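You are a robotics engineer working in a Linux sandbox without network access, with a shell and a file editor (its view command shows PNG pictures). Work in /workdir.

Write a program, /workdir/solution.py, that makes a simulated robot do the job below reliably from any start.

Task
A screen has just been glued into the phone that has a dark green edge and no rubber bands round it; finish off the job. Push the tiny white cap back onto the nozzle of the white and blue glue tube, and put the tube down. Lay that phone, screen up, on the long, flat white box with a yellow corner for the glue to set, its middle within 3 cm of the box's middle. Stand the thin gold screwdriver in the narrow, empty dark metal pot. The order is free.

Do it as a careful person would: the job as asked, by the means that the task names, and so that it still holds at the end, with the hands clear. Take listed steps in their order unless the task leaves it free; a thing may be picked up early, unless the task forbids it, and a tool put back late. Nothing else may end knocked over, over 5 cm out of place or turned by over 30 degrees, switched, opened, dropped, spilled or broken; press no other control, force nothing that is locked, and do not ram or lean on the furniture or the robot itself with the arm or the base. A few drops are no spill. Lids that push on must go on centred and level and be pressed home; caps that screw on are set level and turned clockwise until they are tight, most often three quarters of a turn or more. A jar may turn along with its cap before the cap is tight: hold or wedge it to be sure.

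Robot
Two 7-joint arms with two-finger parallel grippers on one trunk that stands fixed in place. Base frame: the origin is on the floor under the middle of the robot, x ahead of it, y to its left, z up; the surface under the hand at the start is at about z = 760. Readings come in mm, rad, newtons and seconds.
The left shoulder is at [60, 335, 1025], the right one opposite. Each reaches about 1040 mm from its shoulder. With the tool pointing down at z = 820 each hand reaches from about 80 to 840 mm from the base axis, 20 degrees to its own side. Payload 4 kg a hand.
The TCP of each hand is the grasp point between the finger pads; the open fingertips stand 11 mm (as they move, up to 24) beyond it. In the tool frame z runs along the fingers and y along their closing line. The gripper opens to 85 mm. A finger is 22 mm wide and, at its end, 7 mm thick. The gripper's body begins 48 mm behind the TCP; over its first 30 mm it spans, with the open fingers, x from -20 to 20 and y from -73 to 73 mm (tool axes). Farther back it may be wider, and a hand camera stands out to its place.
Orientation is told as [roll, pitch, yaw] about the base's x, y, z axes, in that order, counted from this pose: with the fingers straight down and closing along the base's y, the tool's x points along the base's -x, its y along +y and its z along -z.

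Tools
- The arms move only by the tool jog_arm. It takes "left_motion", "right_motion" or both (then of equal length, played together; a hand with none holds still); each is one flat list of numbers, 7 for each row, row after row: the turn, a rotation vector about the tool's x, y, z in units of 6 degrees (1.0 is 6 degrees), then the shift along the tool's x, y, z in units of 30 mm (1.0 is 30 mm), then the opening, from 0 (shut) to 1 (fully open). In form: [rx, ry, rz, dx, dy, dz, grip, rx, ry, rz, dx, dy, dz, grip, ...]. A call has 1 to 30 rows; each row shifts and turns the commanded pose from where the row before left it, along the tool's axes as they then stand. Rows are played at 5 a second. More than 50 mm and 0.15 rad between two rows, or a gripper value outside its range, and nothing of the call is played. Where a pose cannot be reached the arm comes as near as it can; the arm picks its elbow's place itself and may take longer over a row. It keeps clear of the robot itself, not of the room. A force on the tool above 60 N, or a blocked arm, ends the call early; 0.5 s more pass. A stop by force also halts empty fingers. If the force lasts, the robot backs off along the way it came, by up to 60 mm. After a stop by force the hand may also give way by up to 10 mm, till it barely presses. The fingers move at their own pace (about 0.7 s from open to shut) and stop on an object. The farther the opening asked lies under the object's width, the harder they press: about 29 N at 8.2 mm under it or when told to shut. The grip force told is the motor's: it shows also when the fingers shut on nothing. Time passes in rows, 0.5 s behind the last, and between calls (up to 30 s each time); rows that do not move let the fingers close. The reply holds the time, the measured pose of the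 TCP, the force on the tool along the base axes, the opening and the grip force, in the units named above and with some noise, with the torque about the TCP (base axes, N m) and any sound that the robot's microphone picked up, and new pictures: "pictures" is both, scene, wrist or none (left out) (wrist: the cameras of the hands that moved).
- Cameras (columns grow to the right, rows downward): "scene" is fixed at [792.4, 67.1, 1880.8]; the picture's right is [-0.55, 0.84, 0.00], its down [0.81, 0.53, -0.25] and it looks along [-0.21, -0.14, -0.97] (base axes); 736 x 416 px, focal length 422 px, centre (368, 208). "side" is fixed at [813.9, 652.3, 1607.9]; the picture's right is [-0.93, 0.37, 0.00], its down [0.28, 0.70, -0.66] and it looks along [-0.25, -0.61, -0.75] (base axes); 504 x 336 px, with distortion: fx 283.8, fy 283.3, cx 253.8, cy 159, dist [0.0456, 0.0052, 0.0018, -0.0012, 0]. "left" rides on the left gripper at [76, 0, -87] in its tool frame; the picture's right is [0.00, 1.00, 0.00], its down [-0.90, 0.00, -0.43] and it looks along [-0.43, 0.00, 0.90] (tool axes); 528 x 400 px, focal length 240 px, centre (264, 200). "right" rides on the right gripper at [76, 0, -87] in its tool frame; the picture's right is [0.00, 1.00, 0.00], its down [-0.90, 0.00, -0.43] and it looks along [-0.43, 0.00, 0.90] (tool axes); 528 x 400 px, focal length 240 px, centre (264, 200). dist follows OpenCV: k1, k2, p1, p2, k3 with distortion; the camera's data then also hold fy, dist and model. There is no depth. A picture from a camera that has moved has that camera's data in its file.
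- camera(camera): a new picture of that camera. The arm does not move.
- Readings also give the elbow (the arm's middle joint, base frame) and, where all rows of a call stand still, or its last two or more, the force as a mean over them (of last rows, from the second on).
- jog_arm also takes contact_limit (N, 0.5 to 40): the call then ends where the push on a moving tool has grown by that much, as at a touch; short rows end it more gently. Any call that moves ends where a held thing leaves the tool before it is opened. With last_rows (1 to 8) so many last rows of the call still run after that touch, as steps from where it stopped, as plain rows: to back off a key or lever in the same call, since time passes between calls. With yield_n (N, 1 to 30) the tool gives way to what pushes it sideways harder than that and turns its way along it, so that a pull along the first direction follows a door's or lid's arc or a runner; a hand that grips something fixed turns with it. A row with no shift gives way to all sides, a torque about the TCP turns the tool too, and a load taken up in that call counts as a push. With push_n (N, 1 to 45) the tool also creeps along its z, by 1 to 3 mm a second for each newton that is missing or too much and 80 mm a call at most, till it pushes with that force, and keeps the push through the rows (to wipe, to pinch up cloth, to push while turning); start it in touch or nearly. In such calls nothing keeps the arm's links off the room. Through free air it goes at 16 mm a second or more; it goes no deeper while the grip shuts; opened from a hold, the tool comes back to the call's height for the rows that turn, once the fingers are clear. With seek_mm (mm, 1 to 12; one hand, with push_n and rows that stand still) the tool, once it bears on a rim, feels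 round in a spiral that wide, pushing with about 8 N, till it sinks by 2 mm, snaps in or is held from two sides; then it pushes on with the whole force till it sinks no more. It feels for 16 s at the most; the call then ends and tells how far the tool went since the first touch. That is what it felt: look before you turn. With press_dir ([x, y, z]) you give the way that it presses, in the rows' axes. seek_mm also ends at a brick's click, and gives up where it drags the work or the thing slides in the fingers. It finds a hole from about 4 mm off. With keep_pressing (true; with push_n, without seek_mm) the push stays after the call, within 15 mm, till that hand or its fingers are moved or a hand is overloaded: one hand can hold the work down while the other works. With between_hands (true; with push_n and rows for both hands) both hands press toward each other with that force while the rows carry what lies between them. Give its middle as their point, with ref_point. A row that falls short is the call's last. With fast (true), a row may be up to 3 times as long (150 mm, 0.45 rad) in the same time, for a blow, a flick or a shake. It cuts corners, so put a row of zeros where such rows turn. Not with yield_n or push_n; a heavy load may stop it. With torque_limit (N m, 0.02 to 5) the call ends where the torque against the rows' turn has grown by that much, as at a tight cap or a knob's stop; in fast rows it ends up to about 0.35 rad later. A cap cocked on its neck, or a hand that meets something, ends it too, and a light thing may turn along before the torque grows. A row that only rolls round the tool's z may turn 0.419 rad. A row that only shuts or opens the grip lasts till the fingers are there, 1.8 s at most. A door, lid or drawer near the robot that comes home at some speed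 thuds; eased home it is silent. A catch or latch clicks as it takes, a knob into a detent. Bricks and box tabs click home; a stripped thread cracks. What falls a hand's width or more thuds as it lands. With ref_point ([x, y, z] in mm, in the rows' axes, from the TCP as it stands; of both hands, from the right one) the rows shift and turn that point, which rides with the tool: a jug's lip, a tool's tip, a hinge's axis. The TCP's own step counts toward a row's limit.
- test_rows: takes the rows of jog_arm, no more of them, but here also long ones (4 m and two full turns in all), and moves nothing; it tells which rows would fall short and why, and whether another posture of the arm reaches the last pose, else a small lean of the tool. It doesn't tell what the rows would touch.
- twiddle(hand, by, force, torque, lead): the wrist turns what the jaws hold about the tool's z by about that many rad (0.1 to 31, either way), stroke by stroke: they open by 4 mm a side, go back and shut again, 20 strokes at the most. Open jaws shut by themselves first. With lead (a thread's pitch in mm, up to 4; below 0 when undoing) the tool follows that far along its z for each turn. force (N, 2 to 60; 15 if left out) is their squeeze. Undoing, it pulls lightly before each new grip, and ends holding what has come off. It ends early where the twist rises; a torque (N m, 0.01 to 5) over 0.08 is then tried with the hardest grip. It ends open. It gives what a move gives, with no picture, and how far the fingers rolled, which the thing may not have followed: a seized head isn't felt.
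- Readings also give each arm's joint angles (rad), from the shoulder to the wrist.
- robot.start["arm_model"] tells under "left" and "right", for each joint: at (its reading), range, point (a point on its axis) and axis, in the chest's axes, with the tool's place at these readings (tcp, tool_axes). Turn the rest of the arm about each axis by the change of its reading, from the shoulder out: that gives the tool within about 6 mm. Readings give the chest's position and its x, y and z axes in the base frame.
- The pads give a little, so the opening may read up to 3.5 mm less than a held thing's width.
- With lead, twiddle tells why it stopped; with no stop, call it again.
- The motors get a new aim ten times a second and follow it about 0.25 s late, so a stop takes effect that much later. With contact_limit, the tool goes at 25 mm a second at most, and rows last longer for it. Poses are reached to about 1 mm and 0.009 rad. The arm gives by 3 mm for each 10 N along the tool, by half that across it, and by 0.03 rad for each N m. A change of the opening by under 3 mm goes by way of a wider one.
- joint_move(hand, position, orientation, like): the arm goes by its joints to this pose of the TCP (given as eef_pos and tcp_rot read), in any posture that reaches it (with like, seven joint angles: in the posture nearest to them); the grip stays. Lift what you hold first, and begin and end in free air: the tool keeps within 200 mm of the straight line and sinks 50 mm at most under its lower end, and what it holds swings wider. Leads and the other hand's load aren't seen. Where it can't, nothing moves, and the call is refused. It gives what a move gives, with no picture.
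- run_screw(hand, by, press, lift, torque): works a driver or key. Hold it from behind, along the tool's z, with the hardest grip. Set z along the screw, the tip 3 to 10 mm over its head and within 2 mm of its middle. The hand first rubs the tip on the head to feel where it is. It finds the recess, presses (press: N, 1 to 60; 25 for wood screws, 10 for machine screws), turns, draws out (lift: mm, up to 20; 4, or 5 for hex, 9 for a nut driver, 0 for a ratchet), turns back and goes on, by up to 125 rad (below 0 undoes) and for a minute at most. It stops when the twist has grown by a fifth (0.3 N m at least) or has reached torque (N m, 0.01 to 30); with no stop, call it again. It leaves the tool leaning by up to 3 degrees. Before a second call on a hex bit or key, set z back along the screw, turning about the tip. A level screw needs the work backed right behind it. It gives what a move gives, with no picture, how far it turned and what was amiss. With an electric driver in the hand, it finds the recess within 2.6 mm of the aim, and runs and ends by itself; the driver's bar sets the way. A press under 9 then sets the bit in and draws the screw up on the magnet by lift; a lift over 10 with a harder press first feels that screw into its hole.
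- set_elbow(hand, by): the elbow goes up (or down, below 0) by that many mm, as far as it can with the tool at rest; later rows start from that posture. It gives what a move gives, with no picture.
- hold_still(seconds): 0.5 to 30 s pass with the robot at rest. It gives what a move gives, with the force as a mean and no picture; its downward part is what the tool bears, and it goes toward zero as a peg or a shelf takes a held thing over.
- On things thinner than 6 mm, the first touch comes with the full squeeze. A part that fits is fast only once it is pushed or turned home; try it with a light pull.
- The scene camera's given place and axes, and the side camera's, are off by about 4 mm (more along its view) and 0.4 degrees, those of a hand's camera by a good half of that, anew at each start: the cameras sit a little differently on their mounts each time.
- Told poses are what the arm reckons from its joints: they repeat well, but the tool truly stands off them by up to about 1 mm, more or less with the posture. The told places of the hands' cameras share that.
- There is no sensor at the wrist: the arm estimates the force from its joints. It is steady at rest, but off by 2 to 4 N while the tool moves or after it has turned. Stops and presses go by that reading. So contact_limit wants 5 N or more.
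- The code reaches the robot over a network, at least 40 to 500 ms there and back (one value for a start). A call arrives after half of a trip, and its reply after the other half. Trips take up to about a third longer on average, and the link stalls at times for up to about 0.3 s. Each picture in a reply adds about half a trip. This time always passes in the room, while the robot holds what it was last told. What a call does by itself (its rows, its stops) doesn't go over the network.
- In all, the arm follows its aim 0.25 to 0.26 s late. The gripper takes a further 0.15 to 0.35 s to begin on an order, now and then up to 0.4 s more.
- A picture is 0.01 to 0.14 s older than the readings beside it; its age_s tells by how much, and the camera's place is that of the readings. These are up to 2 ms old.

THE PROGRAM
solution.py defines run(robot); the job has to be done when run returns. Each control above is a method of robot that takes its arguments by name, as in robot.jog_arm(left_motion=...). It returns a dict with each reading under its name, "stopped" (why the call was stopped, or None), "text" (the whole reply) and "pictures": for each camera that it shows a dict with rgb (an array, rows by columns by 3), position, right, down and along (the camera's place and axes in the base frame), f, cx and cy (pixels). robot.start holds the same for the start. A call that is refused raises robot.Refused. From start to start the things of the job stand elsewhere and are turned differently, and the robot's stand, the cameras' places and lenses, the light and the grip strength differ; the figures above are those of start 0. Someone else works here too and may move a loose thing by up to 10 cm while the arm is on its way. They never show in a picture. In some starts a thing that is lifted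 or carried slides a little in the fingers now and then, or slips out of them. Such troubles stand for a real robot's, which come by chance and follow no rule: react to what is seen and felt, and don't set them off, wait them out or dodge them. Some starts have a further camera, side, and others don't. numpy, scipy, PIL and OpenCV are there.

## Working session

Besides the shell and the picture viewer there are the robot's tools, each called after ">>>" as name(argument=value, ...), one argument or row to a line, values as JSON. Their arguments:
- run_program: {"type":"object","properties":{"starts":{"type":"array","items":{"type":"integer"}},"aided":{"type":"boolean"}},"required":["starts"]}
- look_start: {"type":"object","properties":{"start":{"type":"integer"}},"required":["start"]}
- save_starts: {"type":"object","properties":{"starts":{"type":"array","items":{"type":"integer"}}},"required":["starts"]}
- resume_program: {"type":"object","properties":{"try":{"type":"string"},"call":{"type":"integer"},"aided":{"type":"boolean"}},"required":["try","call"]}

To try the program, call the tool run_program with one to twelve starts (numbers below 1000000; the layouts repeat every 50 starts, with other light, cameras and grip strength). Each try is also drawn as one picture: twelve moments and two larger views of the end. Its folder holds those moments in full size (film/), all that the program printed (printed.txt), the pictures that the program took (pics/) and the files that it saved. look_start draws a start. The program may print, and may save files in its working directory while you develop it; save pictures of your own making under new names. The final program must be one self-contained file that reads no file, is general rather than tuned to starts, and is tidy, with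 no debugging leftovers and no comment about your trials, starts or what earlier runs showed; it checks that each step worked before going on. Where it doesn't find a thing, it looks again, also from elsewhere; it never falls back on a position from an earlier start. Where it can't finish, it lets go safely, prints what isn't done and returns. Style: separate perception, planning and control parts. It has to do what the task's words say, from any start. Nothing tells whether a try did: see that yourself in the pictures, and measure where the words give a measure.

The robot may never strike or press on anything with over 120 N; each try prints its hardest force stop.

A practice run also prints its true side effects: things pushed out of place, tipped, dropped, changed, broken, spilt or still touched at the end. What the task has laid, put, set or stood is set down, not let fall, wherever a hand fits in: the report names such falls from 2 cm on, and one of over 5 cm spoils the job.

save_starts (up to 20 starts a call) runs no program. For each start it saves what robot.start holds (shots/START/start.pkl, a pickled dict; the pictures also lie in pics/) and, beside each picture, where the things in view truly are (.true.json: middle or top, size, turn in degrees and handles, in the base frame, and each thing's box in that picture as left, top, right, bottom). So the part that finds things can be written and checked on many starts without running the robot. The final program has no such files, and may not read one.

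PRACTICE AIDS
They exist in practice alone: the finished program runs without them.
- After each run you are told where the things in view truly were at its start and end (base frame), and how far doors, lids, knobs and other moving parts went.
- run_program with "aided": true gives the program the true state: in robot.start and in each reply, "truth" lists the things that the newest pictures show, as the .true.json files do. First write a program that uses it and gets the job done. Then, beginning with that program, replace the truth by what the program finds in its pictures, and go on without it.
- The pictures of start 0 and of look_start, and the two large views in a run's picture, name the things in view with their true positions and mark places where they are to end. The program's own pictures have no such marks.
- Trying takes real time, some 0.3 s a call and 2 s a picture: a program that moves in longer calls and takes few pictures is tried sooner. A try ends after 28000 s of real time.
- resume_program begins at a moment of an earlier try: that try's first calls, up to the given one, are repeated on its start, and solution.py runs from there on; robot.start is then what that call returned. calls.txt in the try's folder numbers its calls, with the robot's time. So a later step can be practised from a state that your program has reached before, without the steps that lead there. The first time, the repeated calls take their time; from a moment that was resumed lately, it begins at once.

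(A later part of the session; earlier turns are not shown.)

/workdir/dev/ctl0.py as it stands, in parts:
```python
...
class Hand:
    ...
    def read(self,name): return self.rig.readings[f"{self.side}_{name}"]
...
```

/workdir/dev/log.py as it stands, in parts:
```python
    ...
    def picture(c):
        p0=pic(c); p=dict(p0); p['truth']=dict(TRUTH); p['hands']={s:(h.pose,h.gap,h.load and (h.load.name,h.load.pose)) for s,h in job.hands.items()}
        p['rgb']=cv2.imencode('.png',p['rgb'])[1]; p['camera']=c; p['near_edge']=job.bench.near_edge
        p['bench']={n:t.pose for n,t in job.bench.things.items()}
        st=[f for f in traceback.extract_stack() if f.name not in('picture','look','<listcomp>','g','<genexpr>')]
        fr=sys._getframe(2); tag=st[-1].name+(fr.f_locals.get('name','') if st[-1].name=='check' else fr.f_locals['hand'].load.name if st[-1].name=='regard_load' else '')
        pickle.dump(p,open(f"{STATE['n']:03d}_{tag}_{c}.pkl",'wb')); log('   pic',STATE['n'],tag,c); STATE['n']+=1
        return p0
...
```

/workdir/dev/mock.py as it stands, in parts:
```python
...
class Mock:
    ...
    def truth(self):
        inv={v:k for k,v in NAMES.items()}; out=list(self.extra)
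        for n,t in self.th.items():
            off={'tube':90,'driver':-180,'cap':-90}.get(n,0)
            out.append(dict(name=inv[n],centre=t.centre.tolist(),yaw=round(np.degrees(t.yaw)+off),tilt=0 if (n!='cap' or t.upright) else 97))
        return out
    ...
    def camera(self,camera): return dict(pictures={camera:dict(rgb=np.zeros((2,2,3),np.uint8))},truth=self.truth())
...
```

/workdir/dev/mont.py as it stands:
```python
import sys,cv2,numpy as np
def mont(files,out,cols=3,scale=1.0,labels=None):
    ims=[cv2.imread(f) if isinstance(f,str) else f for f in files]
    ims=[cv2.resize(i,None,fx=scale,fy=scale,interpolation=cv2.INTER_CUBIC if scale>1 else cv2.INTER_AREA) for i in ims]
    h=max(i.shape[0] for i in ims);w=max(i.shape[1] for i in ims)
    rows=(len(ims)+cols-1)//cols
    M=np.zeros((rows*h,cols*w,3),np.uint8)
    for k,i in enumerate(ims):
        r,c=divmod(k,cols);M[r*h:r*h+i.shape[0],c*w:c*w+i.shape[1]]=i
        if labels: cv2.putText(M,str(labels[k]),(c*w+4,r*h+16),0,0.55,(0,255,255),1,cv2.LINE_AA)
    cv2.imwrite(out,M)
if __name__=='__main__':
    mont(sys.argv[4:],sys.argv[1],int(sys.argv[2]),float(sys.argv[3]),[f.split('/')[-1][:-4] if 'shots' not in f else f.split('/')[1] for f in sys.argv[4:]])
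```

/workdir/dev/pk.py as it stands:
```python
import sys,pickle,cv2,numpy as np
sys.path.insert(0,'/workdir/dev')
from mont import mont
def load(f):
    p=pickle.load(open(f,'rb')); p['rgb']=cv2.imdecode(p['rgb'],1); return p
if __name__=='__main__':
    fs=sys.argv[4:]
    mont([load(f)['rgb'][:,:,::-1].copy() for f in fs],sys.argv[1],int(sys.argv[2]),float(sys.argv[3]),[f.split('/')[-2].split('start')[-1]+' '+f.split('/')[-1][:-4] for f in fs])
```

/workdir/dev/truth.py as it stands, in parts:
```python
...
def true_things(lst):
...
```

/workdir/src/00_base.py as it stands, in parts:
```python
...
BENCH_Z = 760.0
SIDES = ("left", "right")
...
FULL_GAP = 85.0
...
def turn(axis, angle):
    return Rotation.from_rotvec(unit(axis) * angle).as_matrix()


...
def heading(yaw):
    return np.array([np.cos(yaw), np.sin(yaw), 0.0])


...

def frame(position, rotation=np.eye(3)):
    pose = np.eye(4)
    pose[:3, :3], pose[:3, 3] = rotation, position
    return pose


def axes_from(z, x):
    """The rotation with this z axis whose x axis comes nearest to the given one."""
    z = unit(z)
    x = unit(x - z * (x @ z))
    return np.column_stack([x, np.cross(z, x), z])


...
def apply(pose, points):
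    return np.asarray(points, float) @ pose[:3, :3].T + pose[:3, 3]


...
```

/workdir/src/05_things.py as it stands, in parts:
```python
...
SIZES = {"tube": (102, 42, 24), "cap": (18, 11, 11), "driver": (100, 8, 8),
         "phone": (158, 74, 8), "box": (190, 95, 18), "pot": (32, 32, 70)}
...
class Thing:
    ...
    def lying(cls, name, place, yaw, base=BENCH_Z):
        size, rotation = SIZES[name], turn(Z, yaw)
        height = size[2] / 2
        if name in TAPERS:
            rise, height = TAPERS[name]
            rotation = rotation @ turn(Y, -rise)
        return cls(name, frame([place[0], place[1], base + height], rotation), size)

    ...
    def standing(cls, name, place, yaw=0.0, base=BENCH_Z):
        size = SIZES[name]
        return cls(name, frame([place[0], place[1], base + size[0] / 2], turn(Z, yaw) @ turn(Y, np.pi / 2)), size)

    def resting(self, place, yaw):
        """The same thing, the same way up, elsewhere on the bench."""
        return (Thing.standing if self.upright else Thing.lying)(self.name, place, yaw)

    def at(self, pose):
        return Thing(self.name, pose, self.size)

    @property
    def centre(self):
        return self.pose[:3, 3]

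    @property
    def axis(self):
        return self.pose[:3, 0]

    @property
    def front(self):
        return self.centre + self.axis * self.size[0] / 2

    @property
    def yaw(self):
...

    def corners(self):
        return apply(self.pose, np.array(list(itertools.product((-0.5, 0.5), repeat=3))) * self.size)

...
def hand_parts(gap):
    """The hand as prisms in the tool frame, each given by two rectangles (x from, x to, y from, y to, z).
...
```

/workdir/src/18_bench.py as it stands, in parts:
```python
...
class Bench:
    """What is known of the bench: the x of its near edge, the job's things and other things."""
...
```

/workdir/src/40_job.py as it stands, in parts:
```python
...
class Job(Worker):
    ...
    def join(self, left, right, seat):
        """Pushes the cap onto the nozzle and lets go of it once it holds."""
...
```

View /tmp/a1.png

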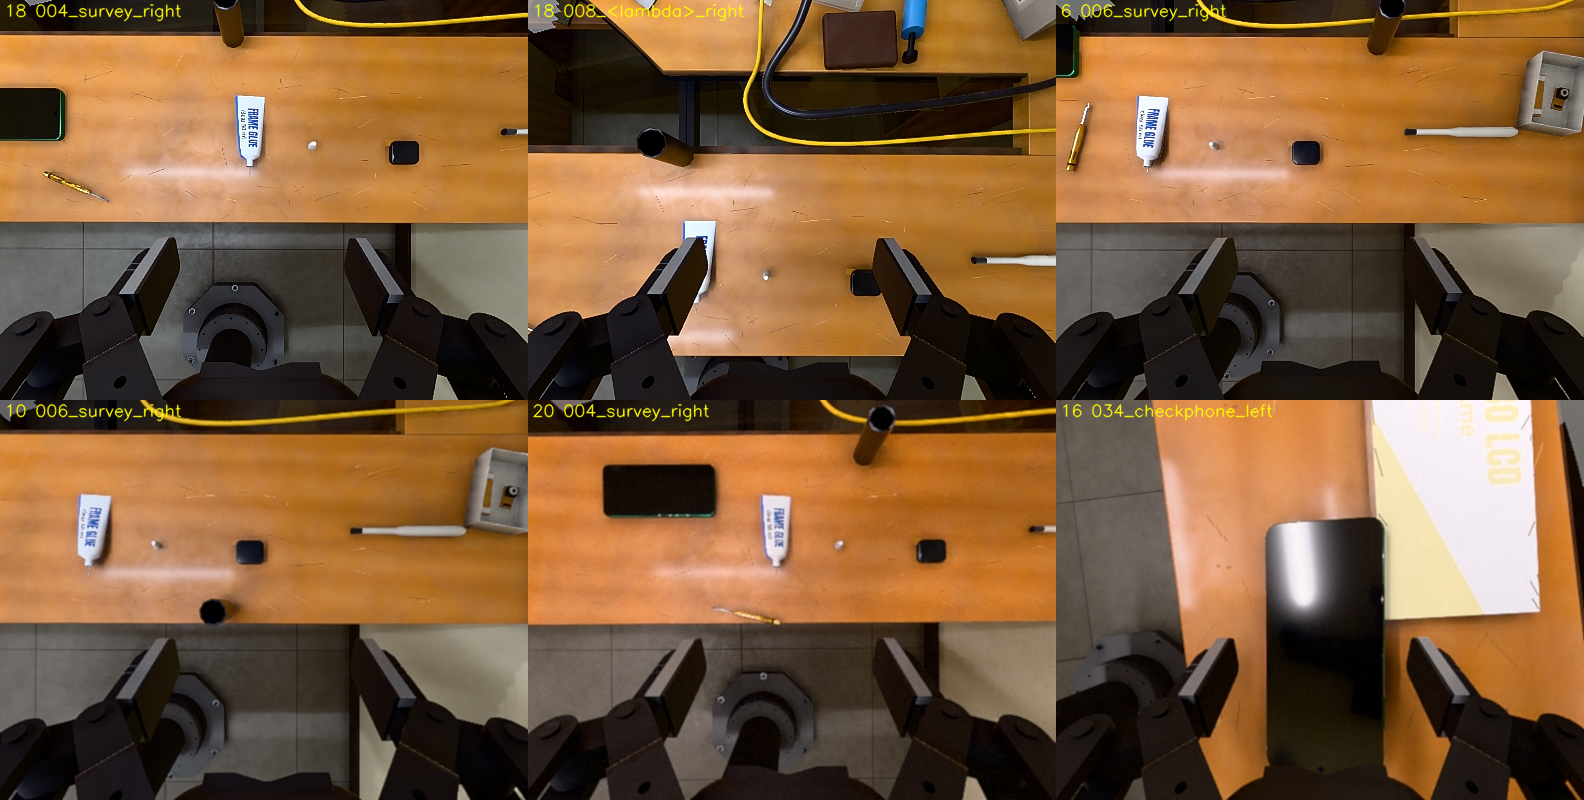

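```bash
cd /workdir && cat > src/10_view.py <<'E'
# ======================================================================================================
# Perception
# ======================================================================================================

def ramp(values, low, high):
    return np.clip((values - low) / (high - low), 0, 1)


def colour_cues(image):
    """How much each pixel looks like each kind of surface, from 0 to 1, judged against the bench's wood."""
    red, green, blue = np.moveaxis(image, 2, 0)
    warmth, saturation = (red - green) / (red + 12), (red - blue) / (red + 12)
    hue = (green - blue) / np.maximum(red - blue, 10)
    orange = (warmth > 0.18) & (warmth < 0.55) & (saturation > 0.4) & (red > 70)
    wood_level, wood_hue = (np.percentile(red[orange], 65), np.median(hue[orange])) if orange.any() else (200, 0.48)
    brightness = image.max(2) / wood_level
    dark = 1 - ramp(brightness, 0.3, 0.5)
    cool = 1 - ramp(warmth, 0.08, 0.2)
    gold = ramp(hue - wood_hue, 0.05, 0.17) * ramp(saturation, 0.25, 0.45) * ramp(brightness, 0.2, 0.4)
    wood = (1 - dark) * (1 - cool) * (1 - gold)
    return {"dark": dark, "pale": cool * ramp(brightness, 0.35, 0.6), "gold": gold, "wood": wood}


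class View:
    """A picture with its camera. A hand's own fingers are masked in the pictures of its camera."""

    def __init__(self, picture, tool=None, gap=None, mount_error=np.zeros(3)):
        self.tool, self.gap = tool, gap
        self.position = np.array(picture["position"]) + (0 if tool is None else tool[:3, :3] @ mount_error)
        self.axes = np.array([picture[name] for name in ("right", "down", "along")])
        self.focal = np.array([picture["f"], picture.get("fy", picture["f"])])
        self.centre = np.array([picture["cx"], picture["cy"]]) - 0.5
        self.distortion = picture.get("dist")
        self.image = cv2.GaussianBlur(np.asarray(picture["rgb"], np.float32), (0, 0), 0.6)
        self.cues = colour_cues(self.image)
        self.open = np.ones(self.image.shape[:2], np.float32)
        if tool is not None:
            for part in hand_parts(gap)[:7]:
                cv2.fillConvexPoly(self.open, np.int32(cv2.convexHull(self.project(apply(tool, part))).round()), 0)

    def project(self, points):
        """The pixels of points, one row for each."""
        local = (np.reshape(points, (-1, 3)) - self.position) @ self.axes.T
        x, y = (local[:, :2] / np.maximum(local[:, 2:], 1)).T
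        if self.distortion is not None:
            k1, k2, p1, p2, k3 = self.distortion
            r2 = np.minimum(x * x + y * y, 2)
            radial = 1 + r2 * (k1 + r2 * (k2 + r2 * k3))
            x, y = (x * radial + 2 * p1 * x * y + p2 * (r2 + 2 * x * x),
                    y * radial + 2 * p2 * x * y + p1 * (r2 + 2 * y * y))
        return np.float32(np.clip(np.column_stack([x, y]) * self.focal + self.centre, -1e4, 1e4))

    def outline(self, parts, hidden_by=()):
        """Points on the outline of convex parts as seen from here, with their outward normals in the picture."""
        hulls = []
        for part in (*parts, *hidden_by):
            pixels = self.project(part)
            order = cv2.convexHull(pixels, returnPoints=False)[:, 0]
            hulls.append((np.reshape(part, (-1, 3))[order], pixels[order]))
        points, normals = [], []
        for k, (corners, pixels) in enumerate(hulls[:len(parts)]):
            steps = np.roll(pixels, -1, 0) - pixels
            lengths = np.linalg.norm(steps, axis=1) + 1e-6
            stations = np.arange(0.5, lengths.sum(), max(1.5, lengths.sum() / 120))
            side = np.searchsorted(np.cumsum(lengths), stations).clip(0, len(steps) - 1)
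            share = 1 - (np.cumsum(lengths)[side] - stations) / lengths[side]
            found = corners[side] + (np.roll(corners, -1, 0) - corners)[side] * share[:, None]
            free = np.array([all(cv2.pointPolygonTest(other, pixel.tolist(), True) < -1
                                 for j, (_, other) in enumerate(hulls) if j != k) for pixel in self.project(found)], bool)
            points.append(found[free])
            normals.append((steps[:, ::-1] * [1, -1] / lengths[:, None])[side][free])
        return np.vstack(points), np.vstack(normals)

    def edge_strength(self, pixels, normals, offsets):
        """How much it looks like the edge of a thing at each offset along each normal, from 0 to 1."""
        def along(image, shift):
            return sample(image, pixels[:, None] + normals[:, None] * (offsets + shift)[:, None])

        inner, outer = along(self.image, -1), along(self.image, 1)
        contrast = np.linalg.norm(outer - inner, axis=2) / (np.linalg.norm(outer + inner, axis=2) / 2 + 60)
        onto_wood = np.maximum(along(self.cues["wood"], 2) - along(self.cues["wood"], -2), 0)
        return contrast / (contrast + 0.3) * (0.8 + 1.2 * onto_wood)


def sample(image, pixels, outside=cv2.BORDER_REPLICATE):
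    return cv2.remap(image, np.float32(pixels), None, cv2.INTER_LINEAR, borderMode=outside)


def fit_outline(parts, pose, views, twists, stiffness=0.02, masked=True, hidden_by=()):
    """The pose at which the outline of the parts lies best on edges in the views, and how well it does, from 0 to 1.

    Each twist is a way in which the pose may be off, as far as it may: a shift and a turn about the pose's origin.
    """
    twists, total, quality = np.array(twists, float), np.zeros(len(twists)), 0.0
    grid = np.array(list(itertools.product(np.linspace(-1, 1, 11), repeat=len(twists))))
    for scale in (1.0, 0.5, 0.25, 0.1):
        scores, count = np.zeros(len(grid)), 0
        for view in views:
            points, normals = view.outline([apply(pose, part) for part in parts], hidden_by)
            pixels = view.project(points)
            if len(points):
                seen = view.open if masked else np.ones_like(view.open)
                around = pixels[:, None] + normals[:, None] * np.array([[-2], [2]])
                keep = sample(seen, around, cv2.BORDER_CONSTANT).min(1) > 0.9
                points, normals, pixels = points[keep], normals[keep], pixels[keep]
            if not len(points):
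                continue
            motions = [twist[:3] + np.cross(twist[3:], points - pose[:3, 3]) for twist in twists * scale]
            rates = np.array([((view.project(points + motion / 10) - pixels) * normals).sum(1) * 10 for motion in motions])
            reach = int(np.abs(rates).sum(0).max() * 4) + 12
            strength = view.edge_strength(pixels, normals, np.arange(-reach, reach + 1) / 4)
            strength = ndimage.gaussian_filter1d(strength, 1 + np.abs(rates).mean() / 2, axis=1)
            scores += strength[np.arange(len(points)), np.rint(grid @ rates * 4).astype(int) + reach].sum(1)
            count += len(points)
        if count < 6:
            return pose, 0.0
        best = np.argmax(scores / count - stiffness * ((total + grid * scale) ** 2).sum(1))
        step, quality = grid[best] * scale @ twists, scores[best] / count
        total += grid[best] * scale
        pose = frame(pose[:3, 3] + step[:3], Rotation.from_rotvec(step[3:]).as_matrix() @ pose[:3, :3])
    return pose, quality


def twists(shifts=(), turns=()):
    return [[*shift, 0, 0, 0] for shift in shifts] + [[0, 0, 0, *axis] for axis in turns]


def mount_error(views):
    """How far a hand's camera sits from its told place, in the tool frame, as shown by where its fingers appear."""
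    still = [View(picture, np.eye(4), gap) for picture, gap in views]
    parts = hand_parts(np.mean([gap for _, gap in views]))
    return -fit_outline(parts[:2], np.eye(4), still, twists(7 * np.eye(3)), 0.005, False, parts[2:6])[0][:3, 3]
E
cat > dev/pe.py <<'E'
"""offline perception helpers"""
import sys,glob,pickle,os,time
sys.path.insert(0,'/workdir/dev')
import numpy as np,cv2
from mont import mont
from pk import load
_src=''.join(open(f).read() for f in sorted(glob.glob('/workdir/src/*.py'))+['/workdir/dev/truth.py'])
open('/tmp/build.py','w').write(_src); exec(compile(_src,'/tmp/build.py','exec'))
RUNS=sorted(glob.glob('/workdir/runs/013_start*')+glob.glob('/workdir/runs/016_start*'))
def intool(p):
    T=p['hands'][p['camera']][0]; q=dict(p); q['position']=apply(np.linalg.inv(T),p['position'])
    for k in('right','down','along'): q[k]=np.array(p[k])@T[:3,:3]
    return q
def draw(view,parts,img=None,sc=1,col=(0,255,0),hid=()):
    if img is None: img=cv2.resize(np.uint8(255*(view.image[:,:,::-1]/255).clip(0,1)**0.8),None,fx=sc,fy=sc,interpolation=cv2.INTER_CUBIC)
    pts,_=view.outline(parts,hid)
    for u in (view.project(pts)+0.5)*sc-0.5: cv2.circle(img,(int(round(u[0])),int(round(u[1]))),0 if sc<3 else 1,col,-1)
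    return img
E
cat > /tmp/t.py <<'E'
exec(open('/workdir/dev/pe.py').read())
ims=[]
for r in RUNS[:24]:
    out=[]
    for side in SIDES:
        ps=[load(f) for f in sorted(glob.glob(f'{r}/*survey_{side}.pkl'))[:3]]
        vs=[(intool(p),p['hands'][side][1]) for p in ps]
        e=mount_error(vs); e1=mount_error(vs[1:2]); out.append(f"{e.round(1)} d{(e1-e).round(1)} g{vs[0][1]}")
        if len(ims)<6:
            v=View(vs[1][0],np.eye(4),vs[1][1],e); hp=hand_parts(vs[1][1]); im=draw(v,hp[:2],sc=4,hid=hp[2:6]); im=draw(v,hp[2:7],im,4,(0,0,255)); ims.append(np.hstack([im[880:1360,400:800],im[880:1360,1320:1720]]))
    print(r.split('/')[-1],*out)
mont(ims[:4],'/tmp/a2.png',2,1)
E
python3 /tmp/t.py
```

```text
013_start11 [0.8 0.9 1. ] d[0.4 0.  0.1] g85.2 [0.8 1.6 3.8] d[0.1 0.1 0.1] g85.2
013_start14 [ 1.2 -1.6 -0.4] d[-0.4 -0.1  0.2] g85.3 [ 0.3 -1.4  0.3] d[-0.3  0.1 -0. ] g85.3
013_start15 [-1.8 -1.8 -0. ] d[ 0.  -0.1 -0.3] g85.1 [-0.4  0.1  0.9] d[-0.3  0.   0.3] g85.1
013_start21 [ 2.2 -1.1 -1.5] d[0.  0.  0.9] g85.0 [-0.4 -2.2 -2.6] d[-0.  0.  0.] g85.0
013_start23 [ 0.1 -0.9 -2.5] d[ 0.2 -0.1 -0.2] g85.2 [0.1 0.9 3.8] d[-0.1  0.3  0.4] g85.2
013_start27 [-1.8 -0.2 -0. ] d[-0.1 -0.1  0.1] g85.1 [-2.1  0.3  1.6] d[-0.1  0.2  0.1] g85.1
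013_start34 [ 0.1 -0.8 -0. ] d[0. 0. 0.] g85.2 [ 1.3  0.2 -0.2] d[0.  0.1 0.4] g85.2
013_start4 [-0.2 -0.4  3.4] d[-0.3 -0.   0.4] g85.1 [ 0.8 -0.5 -1.1] d[0.5 0.  0.1] g85.1
013_start5 [-2.8  1.2  0.3] d[ 0.2 -0.1  0.1] g85.2 [-0.4  1.5  1.7] d[-0.3  0.   0.3] g85.2
013_start7 [0.6 2.9 3.8] d[-0.1  0.1  0.7] g85.3 [ 3.6 -0.   0.1] d[-0.5 -0.1  0.3] g85.3
013_start8 [ 1.5 -0.1  0.3] d[-0.4 -0.1  0.6] g85.2 [-0.4 -1.2  4. ] d[-0.5 -0.1  0.2] g85.2
013_start9 [-2.6 -2.   3.4] d[ 0.  -0.1  0.6] g85.1 [-0.3 -0.6 -4.2] d[-0.1  0.   0. ] g85.1
016_start10 [-1.5 -1.1  1.9] d[-0.6 -0.1  0.2] g85.1 [-2.2 -0.8  3.9] d[-0.4  0.   0.3] g85.1
016_start12 [ 3.1 -1.1 -0.1] d[-0.2  0.   0.6] g85.0 [ 1.9 -1.2 -4.5] d[-0.8  0.1  0.1] g85.0
016_start13 [ 0.8 -1.4  1.6] d[0. 0. 0.] g85.3 [ 2.5  0.7 -2.9] d[ 0.4 -0.   0.3] g85.3
016_start16 [-2.6 -1.2  2.1] d[-0.1 -0.1 -0.1] g85.1 [ 0.3 -1.8  2.2] d[-0.  -0.1  0.4] g85.1
016_start17 [ 2.2 -1.8 -3.7] d[-0.8 -0.2 -0.4] g85.2 [-1.5  1.5 -1.7] d[-1.3  0.1 -0.9] g85.2
016_start18 [-0.6 -0.6 -2.2] d[0.1 0.1 0.1] g85.2 [ 0.1  2.1 -0.5] d[0.6 0.1 0.5] g85.2
016_start19 [0.3 0.1 0.3] d[ 0.  -0.1  0.2] g85.2 [-2.3 -0.8  1.4] d[0.1 0.3 0. ] g85.2
016_start2 [-0.  -1.9  3.6] d[-0.1  0.   0.1] g85.3 [-2.5  2.3  1.5] d[-0.6  0.1 -0.3] g85.3
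016_start20 [-2.8  3.   3.6] d[ 0.  -0.1  0.3] g85.1 [-0.4  2.2  1.4] d[-0.3  0.   0.5] g85.1
016_start22 [ 2.2 -2.8 -2.9] d[ 0.1  0.1 -0.1] g85.1 [ 1.   3.3 -1.2] d[ 0.  -0.1  0.6] g85.1
016_start24 [-0.9 -0.5 -0.7] d[ 0.1 -0.2  1.5] g85.1 [ 0.8  2.4 -3. ] d[-0.  -0.2  0. ] g85.1
016_start6 [-2.1  0.1  1. ] d[-0.3 -0.3  0.1] g85.1 [0.6 0.5 0.3] d[-0.1  0.1 -0. ] g85.1
```

View /tmp/a2.png

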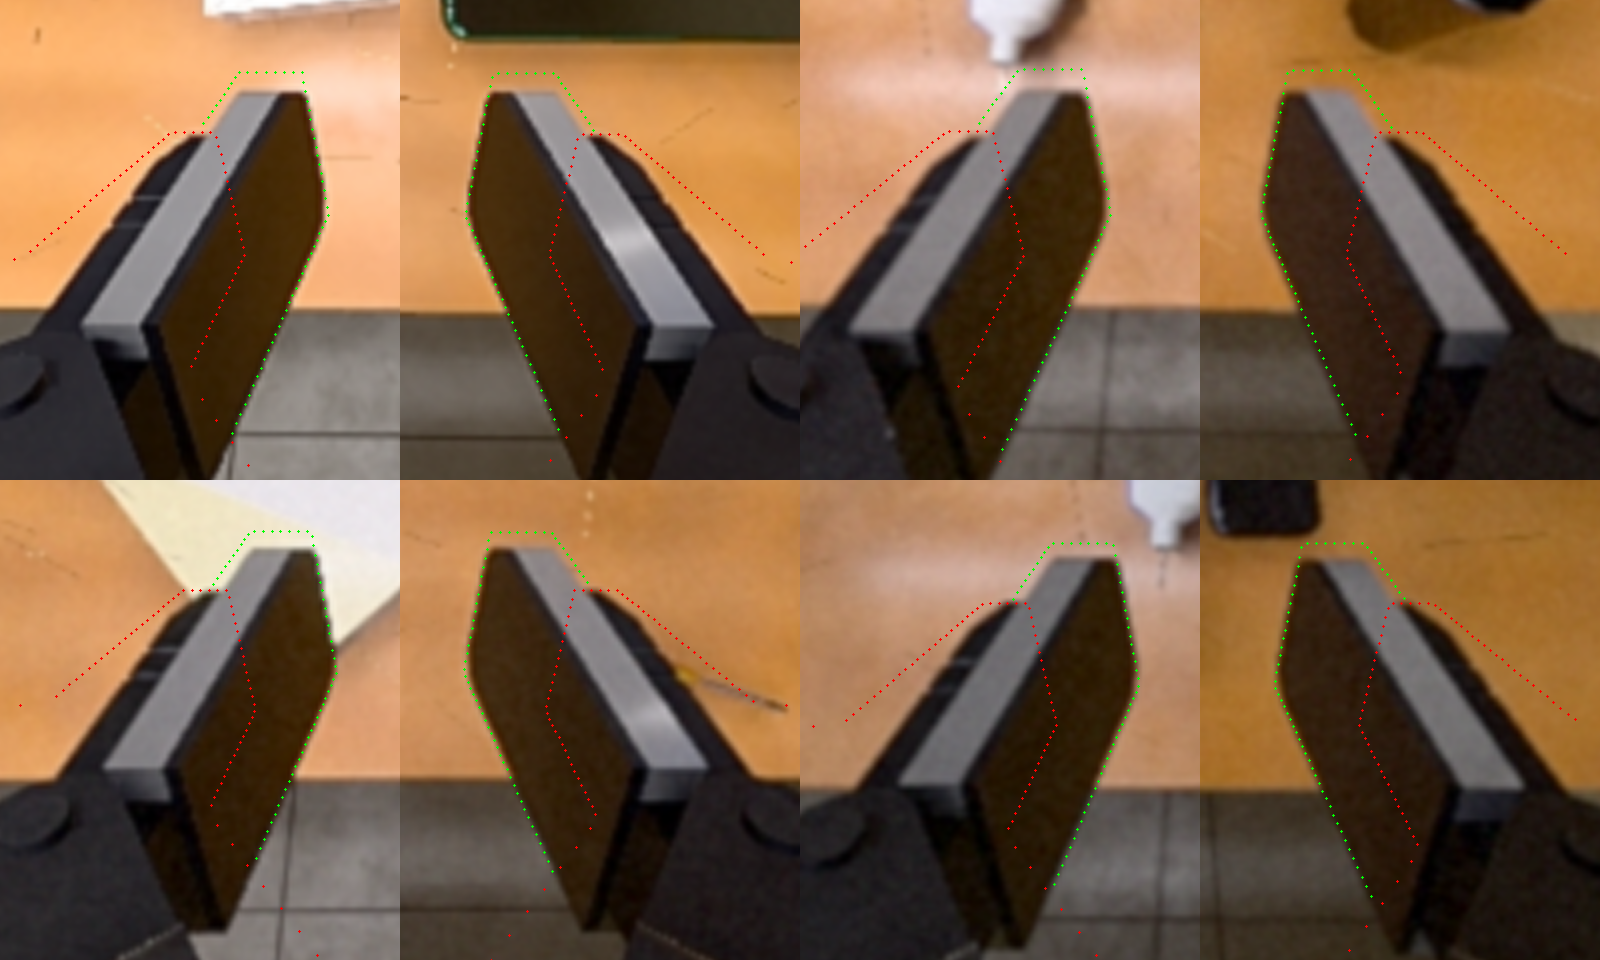

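```bash
cd /workdir && cat > /tmp/t.py <<'E'
exec(open('/workdir/dev/pe.py').read())
cams=[]
for r in RUNS[::2]:
    for side in SIDES:
        p=load(sorted(glob.glob(f'{r}/*survey_{side}.pkl'))[1]); cams.append(View(intool(p),np.eye(4),85.))
hp=hand_parts(85.)
def pads(w0,w1,th,tip=11):
    return [np.array([[[(x,s*y,z) for y in(42.5,42.5+th)] for x in(-w,w)] for w,z in((w0,tip),(w1,tip-37.5))]) for s in(1,-1)]
for w0,w1,th in [(9.1,11,7.5),(8.8,11,7.5),(9.4,11,7.5),(9.1,11.5,7.5),(9.1,10.5,7.5),(9.1,11,7),(9.1,11,6.5),(9.1,11,8)]:
    R=[fit_outline(pads(w0,w1,th),np.eye(4),[v],twists(7*np.eye(3)),0.005,False,hp[2:6]) for v in cams]
    E=np.array([-r[0][:3,3] for r in R]); print(w0,w1,th,np.mean([r[1] for r in R]).round(4),E.mean(0).round(2),E.std(0).round(2))
E
python3 /tmp/t.py
```

```text
9.1 11 7.5 1.0199 [0.19 0.2  0.73] [1.52 1.37 2.43]
8.8 11 7.5 1.0033 [0.19 0.21 0.46] [1.51 1.36 2.49]
9.4 11 7.5 1.0281 [0.24 0.19 0.96] [1.49 1.37 2.41]
9.1 11.5 7.5 1.025 [0.14 0.2  0.78] [1.5  1.37 2.4 ]
9.1 10.5 7.5 1.0145 [0.3  0.21 0.67] [1.51 1.36 2.45]
9.1 11 7 0.9939 [0.1  0.2  0.78] [1.51 1.36 2.38]
9.1 11 6.5 0.9636 [0.15 0.2  0.73] [1.52 1.37 2.44]
9.1 11 8 1.0289 [0.38 0.2  0.65] [1.45 1.38 2.43]
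```

```bash
cd /workdir && python3 - <<'E'
s=open('src/10_view.py').read()
a=s.index('def mount_error(')
s=s[:a]+'''def mount_error(shots):
    """How far a hand's camera sits from its told place, in the tool frame, as shown by where its open fingers appear.

    Each shot is a picture with the pose of the tool.
    """
    views = [View({**picture, "position": apply(np.linalg.inv(tool), picture["position"]),
                   **{name: picture[name] @ tool[:3, :3] for name in ("right", "down", "along")}})
             for picture, tool in shots]
    pad = np.array([(x * width, y, z) for width, z in ((9.4, 10.3), (11.3, -27.2)) for x in (-1, 1) for y in (42.5, 50.3)])
    pose, _ = fit_outline([pad, pad * [1, -1, 1]], np.eye(4), views, twists(8 * np.eye(3)), 0.005, hand_parts(FULL_GAP)[2:6])
    return -pose[:3, 3]
'''
s=s.replace(", masked=True, hidden_by=()):",", hidden_by=()):").replace('''                seen = view.open if masked else np.ones_like(view.open)
''','').replace("sample(seen, around","sample(view.open, around").replace("(0.8 + 1.2 * onto_wood)","(0.4 + 0.6 * onto_wood)").replace("stiffness=0.02","stiffness=0.01").replace("0.005, hand","0.003, hand")
open('src/10_view.py','w').write(s)
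E
cat > src/11_shapes.py <<'E'


def lathe(*stations):
    """A convex part, from its cross-sections along x: (x, radius) or (x, half width, half height)."""
    angles = np.linspace(0, 2 * np.pi, 20, endpoint=False)
    return np.array([(x, radii[0] * np.cos(a), radii[-1] * np.sin(a)) for x, *radii in stations for a in angles])


def slab(size, rounding):
    """A flat convex part with rounded corners."""
    angles = (np.arange(24) + 0.5) * np.pi / 12
    around = np.column_stack([np.cos(angles), np.sin(angles)])
    rim = np.sign(around) * (np.array(size[:2]) / 2 - rounding) + around * rounding
    return np.array([(*corner, z * size[2] / 2) for corner in rim for z in (-1, 1)])


SHAPES = {
    "tube": [lathe((-51, 21, 0.8), (36, 14.5, 12), (42, 5)), lathe((42, 4.5), (51, 4.5)), lathe((51, 0.7), (63, 0.7))],
    "cap": [lathe((9, 5.5), (1, 5), (-9, 2.4))],
    "driver": [lathe((-50, 3.8), (12, 3.8), (20, 2)), lathe((20, 1.3), (50, 1.3))],
    "phone": [slab(SIZES["phone"], 9)],
    "box": [slab(SIZES["box"], 0.5)],
    "pot": [lathe((-35, 16), (35, 16))[:, ::-1]],
}
E
cat >> dev/pe.py <<'E'
_ME={}
def mounts(r):
    f=f'{r}/mount.npy'
    if r not in _ME:
        if not os.path.exists(f):
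            np.save(f,[mount_error([(p,p['hands'][s][0]) for p in map(load,sorted(glob.glob(f'{r}/*survey_{s}.pkl'))[:3])]) for s in SIDES])
        _ME[r]=dict(zip(SIDES,np.load(f)))
    return _ME[r]
def getview(f):
    p=load(f); c=p['camera']
    v=View(p) if c=='scene' else View(p,*p['hands'][c][:2],mounts(os.path.dirname(f))[c])
    v.p=p; v.truth=true_things(p['truth'].values())[0]; v.name=f.split('start')[-1][:-4]; return v
def crop(view,parts,sc,size,others=()):
    img=draw(view,parts,sc=sc)
    for o in others: img=draw(view,o,img,sc,(0,0,255))
    c=((view.project(np.vstack(parts)).min(0)+view.project(np.vstack(parts)).max(0))/2+0.5)*sc
    return cv2.getRectSubPix(img,size,(float(c[0]),float(c[1])))
def world(t): return [apply(t.pose,p) for p in SHAPES[t.name]]
E
cat > /tmp/t.py <<'E'
exec(open('/workdir/dev/pe.py').read())
rows=[]
for r in [RUNS[i] for i in (1,9,13)]:
    ims=[]
    for n,sc in (('tube',2.4),('cap',10),('driver',2.7),('pot',3),('phone',1.5)):
        fs=sorted(glob.glob(f'{r}/*check{n}_*'))
        v=getview(fs[1]); ims.append(crop(v,world(v.truth[n]),sc,(300,440)))
    rows.append(np.hstack(ims))
cv2.imwrite('/tmp/a3.png',np.vstack(rows))
E
python3 /tmp/t.py
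```

```text
(no output)
```

View /tmp/a3.png

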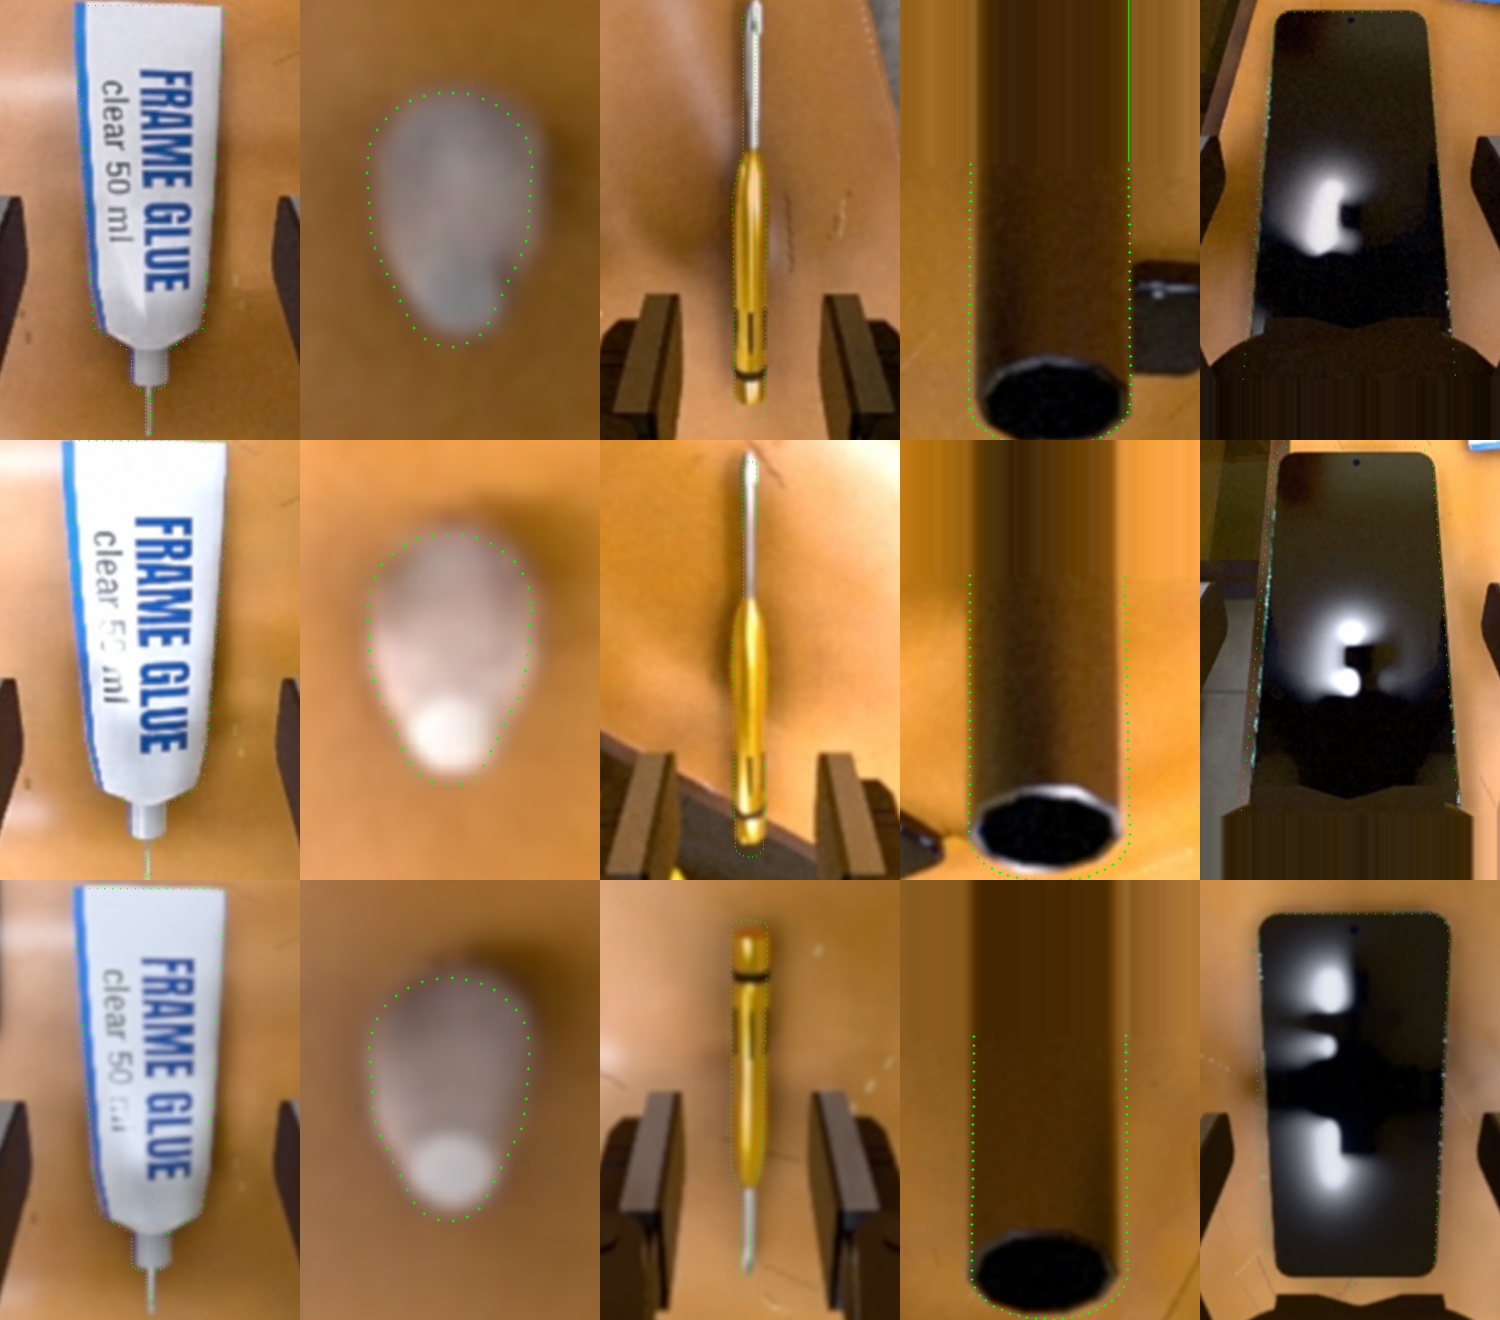

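```bash
cd /workdir && cat >> src/11_shapes.py <<'E'


def area(xs, ys):
    return np.array(list(itertools.product(xs, ys)), float)


def filled(length, width):
    return area(np.arange(-length / 2, length / 2 + 1, 3), np.arange(-width / 2, width / 2 + 1, 3))


def around(*corners):
    """Points along the polygon with these corners and their mirror images across the x axis."""
    loop = np.array([*corners, *[(x, -y) for x, y in corners[::-1]], corners[0]], float)
    return np.vstack([np.linspace(a, b, 2 + int(np.linalg.norm(b - a) / 3)) for a, b in zip(loop, loop[1:])])


def rings(*radii):
    return np.array([radius * heading(angle)[:2] for radius in radii for angle in np.arange(16) * np.pi / 8])


TUBE_BODY = np.array([(x, share * (16 - x / 16)) for x in range(-47, 37, 4) for share in (-0.9, -0.45, 0, 0.45, 0.9)])
# What tells each thing: (cue, whether it is there, at which height, at which points seen from above).
MARKS = {
    "box": [("wood", False, 18, filled(180, 87)), ("pale", True, 18, around((-91, 43), (91, 43))),
            ("wood", True, 9, around((-107, 60), (107, 60)))],
    "phone": [("wood", False, 8, filled(150, 66)), ("dark", True, 8, around((-73, 32), (73, 32))),
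              ("dark", False, 4, around((-87, 45), (87, 45)))],
    "tube": [("pale", True, 11, TUBE_BODY), ("pale", False, 8, around((-57, 28), (36, 22), (52, 10)))],
    "pot": [("dark", True, 3, rings(5, 11)), ("dark", True, 35, rings(5, 11)), ("dark", True, 66, rings(5, 11)),
            ("dark", False, 0, rings(25))],
    "driver": [("gold", True, 5, area(range(-48, 16, 2), (-1, 1))), ("gold", False, 4, around((-58, 9), (26, 9)))],
    "cap": [("pale", True, 5, rings(0.5, 2.5)), ("pale", False, 4, rings(14)), ("wood", True, 4, rings(15))],
}
E
cat > src/12_eyes.py <<'E'


class Chart:
    """The colour cues of several views, laid onto level planes over a part of the bench. Rows run along x."""

    def __init__(self, views, low, high, step, near_edge=None):
        self.views, self.step, self.layers = views, step, {}
        self.places = np.stack(np.meshgrid(*[np.arange(a, b, step) for a, b in zip(low, high)], indexing="ij"), -1)
        self.on_wood = np.ones(self.places.shape[:2], bool)
        if near_edge:
            self.on_wood = np.abs(self.places[..., 0] - near_edge - Bench.DEPTH / 2) < Bench.DEPTH / 2 - 2

    def points(self, height):
        return np.dstack([self.places, np.full(self.on_wood.shape, BENCH_Z + height)])

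    def layer(self, cue, height):
        """The mean of a cue over the views, and where it is known."""
        if (cue, height) not in self.layers:
            total, weights = 0, 0
            for view in self.views:
                pixels = view.project(self.points(height)).reshape(self.places.shape)
                distance = np.linalg.norm(self.points(height) - view.position, axis=2)
                weight = sample(view.open, pixels, cv2.BORDER_CONSTANT) * (100 / distance) ** 3 * self.on_wood
                total, weights = total + weight * sample(view.cues[cue], pixels), weights + weight
            self.layers[cue, height] = np.float32(total / np.maximum(weights, 1e-9)), np.float32(weights > 0)
        return self.layers[cue, height]

    def match(self, marks, yaw, base):
        """How well the marks agree with the views at each place, from 0 to 1."""
        shares = []
        for cue, present, height, points in marks:
            cells = np.rint(points @ turn(Z, yaw)[:2, :2].T / self.step).astype(int)
            half = np.abs(cells).max(0)
            kernel = np.zeros(2 * half + 1, np.float32)
            np.add.at(kernel, tuple((cells + half).T), 1 / len(cells))
            value, known = self.layer(cue, base + height)
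            agreeing, seen = (cv2.filter2D(image, -1, kernel, borderType=cv2.BORDER_CONSTANT)
                              for image in (value if present else known - value, known))
            shares.append((agreeing + 0.01) / (seen + 0.02))
        return (np.mean(shares, 0) + np.min(shares, 0)) / 2

    def candidates(self, name, yaws, bias, base=0.0, count=3):
        """The places, apart from each other, where a thing's marks agree best, as (place, yaw, agreement)."""
        scores = np.array([self.match(MARKS[name], yaw, base) for yaw in yaws])
        merit = np.where(self.on_wood, scores.max(0) + bias, -1)
        for _ in range(count):
            cell = np.unravel_index(merit.argmax(), merit.shape)
            yield self.places[cell], yaws[scores[:, cell[0], cell[1]].argmax()], scores[:, cell[0], cell[1]].max()
            merit[np.linalg.norm(self.places - self.places[cell], axis=2) < SIZES[name][0] / 2 + 10] = -1

    def covered(self, things, margin):
        """Where the things lie, seen from above."""
        mask = np.zeros(self.on_wood.shape, bool)
        for thing in things:
            mask |= thing.distance(self.points(thing.centre[2] - BENCH_Z)) < margin
        return mask


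def settled(thing, supports, margin):
    """A thing that lies flat on the bench, raised and tilted so that it rests on the supports that it overlaps."""
    outline = filled(*np.ptp(thing.corners() - thing.centre, axis=0)[:2]) if thing.upright else filled(*thing.size[:2])
    points = outline @ turn(Z, thing.yaw)[:2, :2].T
    heights = np.zeros(len(points))
    for support in supports:
        level = np.column_stack([points + thing.centre[:2], np.full(len(points), support.centre[2])])
        heights[support.distance(level) < margin] = support.corners()[:, 2].max() - BENCH_Z
    if not heights.any():
        return thing
    rise, *slope = optimize.linprog([1, 0, 0], -np.insert(points, 0, 1, 1), -heights, bounds=(None, None)).x
    tilt = axes_from([-slope[0], -slope[1], 1], X)
    return thing.at(frame(thing.centre + Z * rise, tilt @ thing.pose[:3, :3]))


def refined(thing, views):
    """The thing, slid and turned a little so that its outline fits the views, and how well it then does."""
    round_one = thing.name == "pot" or thing.upright
    reach = float(np.clip(thing.size[0] / 12, 5, 12))
    ways = twists([X * reach, Y * reach], [] if round_one else [Z * min(0.5, 1.6 * reach / thing.size[0])])
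    pose, quality = fit_outline(SHAPES[thing.name], thing.pose, views, ways)
    return thing.at(pose), quality


class Eyes:
    """Finds the things in pictures and keeps the Bench up to date with what a survey shows."""

    # The steps of yaw, in degrees, at which each thing is looked for.
    YAWS = {"box": range(0, 180, 5), "phone": range(0, 180, 5), "tube": range(0, 360, 8), "pot": [0],
            "driver": range(0, 360, 4), "cap": [0]}
    # The least agreement of its marks, and the least quality of its outline, at which a thing counts as seen.
    LEAST = {"box": (0.6, 0.2), "phone": (0.6, 0.2), "tube": (0.6, 0.2), "pot": (0.6, 0.15),
             "driver": (0.4, 0.08), "cap": (0.5, 0.15)}

    def __init__(self, bench):
        self.bench = bench
        self.mount_errors = dict.fromkeys(SIDES, np.zeros(3))

    def find_near_edge(self, views):
        chart = Chart(views, (350, -300), (1100, 300), 2.0)
        wood, known = chart.layer("wood", 0)
        profile = (2 * wood - known).sum(1) / np.maximum(known.sum(1), 50)
        depth, band = int(Bench.DEPTH / 2), 15
        template = np.concatenate([np.full(band, -1.0), np.ones(band), np.full(depth - 2 * band, 0.2),
                                   np.ones(band), np.full(band, -1.0)])
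        self.bench.near_edge = chart.places[np.correlate(profile, template).argmax() + band, 0, 0] - 1

    def postures(self, name, place, yaw, supports):
        """The ways in which a thing may rest at this place."""
        if name == "cap":
            flat = [Thing.standing(name, place)] + [Thing.lying(name, place, k * np.pi / 4) for k in range(8)]
        else:
            flat = [Thing.lying(name, place, yaw)]
        if name in ("tube", "driver"):
            back = 34 if name == "driver" else 10
            flat.append(Thing.lying(name, place - back * heading(yaw)[:2], yaw + np.pi))
        return flat + [raised for thing in flat if (raised := settled(thing, supports, 5)) is not thing]

    def search(self, name, chart, bias, yaws, supports, base=0.0):
        """The thing where it fits best, or None."""
        best, most = None, 0.0
        for place, yaw, agreement in chart.candidates(name, np.radians(yaws), bias, base):
            if agreement < self.LEAST[name][0]:
                continue
            for thing in self.postures(name, place, yaw, supports):
                thing, quality = refined(thing, chart.views)
                if thing.raised:
                    thing, quality = refined(settled(thing.resting(thing.centre, thing.yaw), supports, 2), chart.views)
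                NOTE(name, thing, agreement, quality)
                if quality > self.LEAST[name][1] and agreement ** 2 * quality > most:
                    best, most = thing, agreement ** 2 * quality
        return best

    def survey(self, views):
        self.find_near_edge(views)
        edge, things = self.bench.near_edge, {}
        chart = Chart(views, (edge - 10, -670), (edge + Bench.DEPTH + 10, 670), 2.0, edge)
        for name, yaws in self.YAWS.items():
            supports = [things[other] for other in ("box", "phone") if other in things and name != "pot"]
            taken = [thing for other, thing in things.items() if name == "pot" or other not in ("box", "phone")]
            if thing := self.search(name, chart, -1.0 * chart.covered(taken, 3), yaws, supports):
                things[name] = thing
        self.bench.things = things
E
python3 - <<'E'
s=open('/workdir/src/05_things.py').read()
s=s.replace('''    def corners(self):''','''    @property
    def raised(self):
        """Whether it rests, wholly or in part, on something else than the bench."""
        return self.centre[2] > self.resting(self.centre, self.yaw).centre[2] + 0.5

    def corners(self):''')
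open('/workdir/src/05_things.py','w').write(s)
E
cat >> dev/pe.py <<'E'
NOTES=[]
def NOTE(*a): NOTES.append(a)
def surveys(r):
    fs=sorted(glob.glob(f'{r}/*survey_*.pkl'),key=lambda f:int(os.path.basename(f)[:3]))
    return [fs[i:i+7] for i in range(0,len(fs)-6,7)]
E
cat > /tmp/t.py <<'E'
exec(open('/workdir/dev/pe.py').read())
for r in RUNS[::3]:
    fs=surveys(r)[0]; vs=[getview(f) for f in fs]; e0=vs[1].p['near_edge']
    out=[]
    for V in (vs[:1],vs[1:]):
        c=Chart(V,(400,-300),(1050,300),1.0); w,k=c.layer('wood',0); pr=np.median(w,axis=1); i=np.flatnonzero(pr>0.5)
        j=i[np.searchsorted(i,e0-400+100)]; a=j
        while pr[a]>0.5: a-=1
        b=j
        while pr[b]>0.5: b+=1
        out.append((400+a+.5-e0,400+b-.5-e0))
    print(r[-8:],e0,out)
E
python3 /tmp/t.py
```

```text
_start11 577 [(np.float64(-4.5), np.float64(268.5)), (np.float64(-8.5), np.float64(263.5))]
_start21 627 [(np.float64(-14.5), np.float64(262.5)), (np.float64(-7.5), np.float64(266.5))]
_start34 627 [(np.float64(-4.5), np.float64(269.5)), (np.float64(-7.5), np.float64(266.5))]
3_start7 527 [(np.float64(-21.5), np.float64(250.5)), (np.float64(-10.5), np.float64(199.5))]
_start10 527 [(np.float64(-15.5), np.float64(256.5)), (np.float64(-8.5), np.float64(264.5))]
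_start16 627 [(np.float64(-11.5), np.float64(266.5)), (np.float64(-8.5), np.float64(264.5))]
_start19 577 [(np.float64(-17.5), np.float64(105.5)), (np.float64(-8.5), np.float64(113.5))]
_start22 577 [(np.float64(-11.5), np.float64(263.5)), (np.float64(-9.5), np.float64(263.5))]
```

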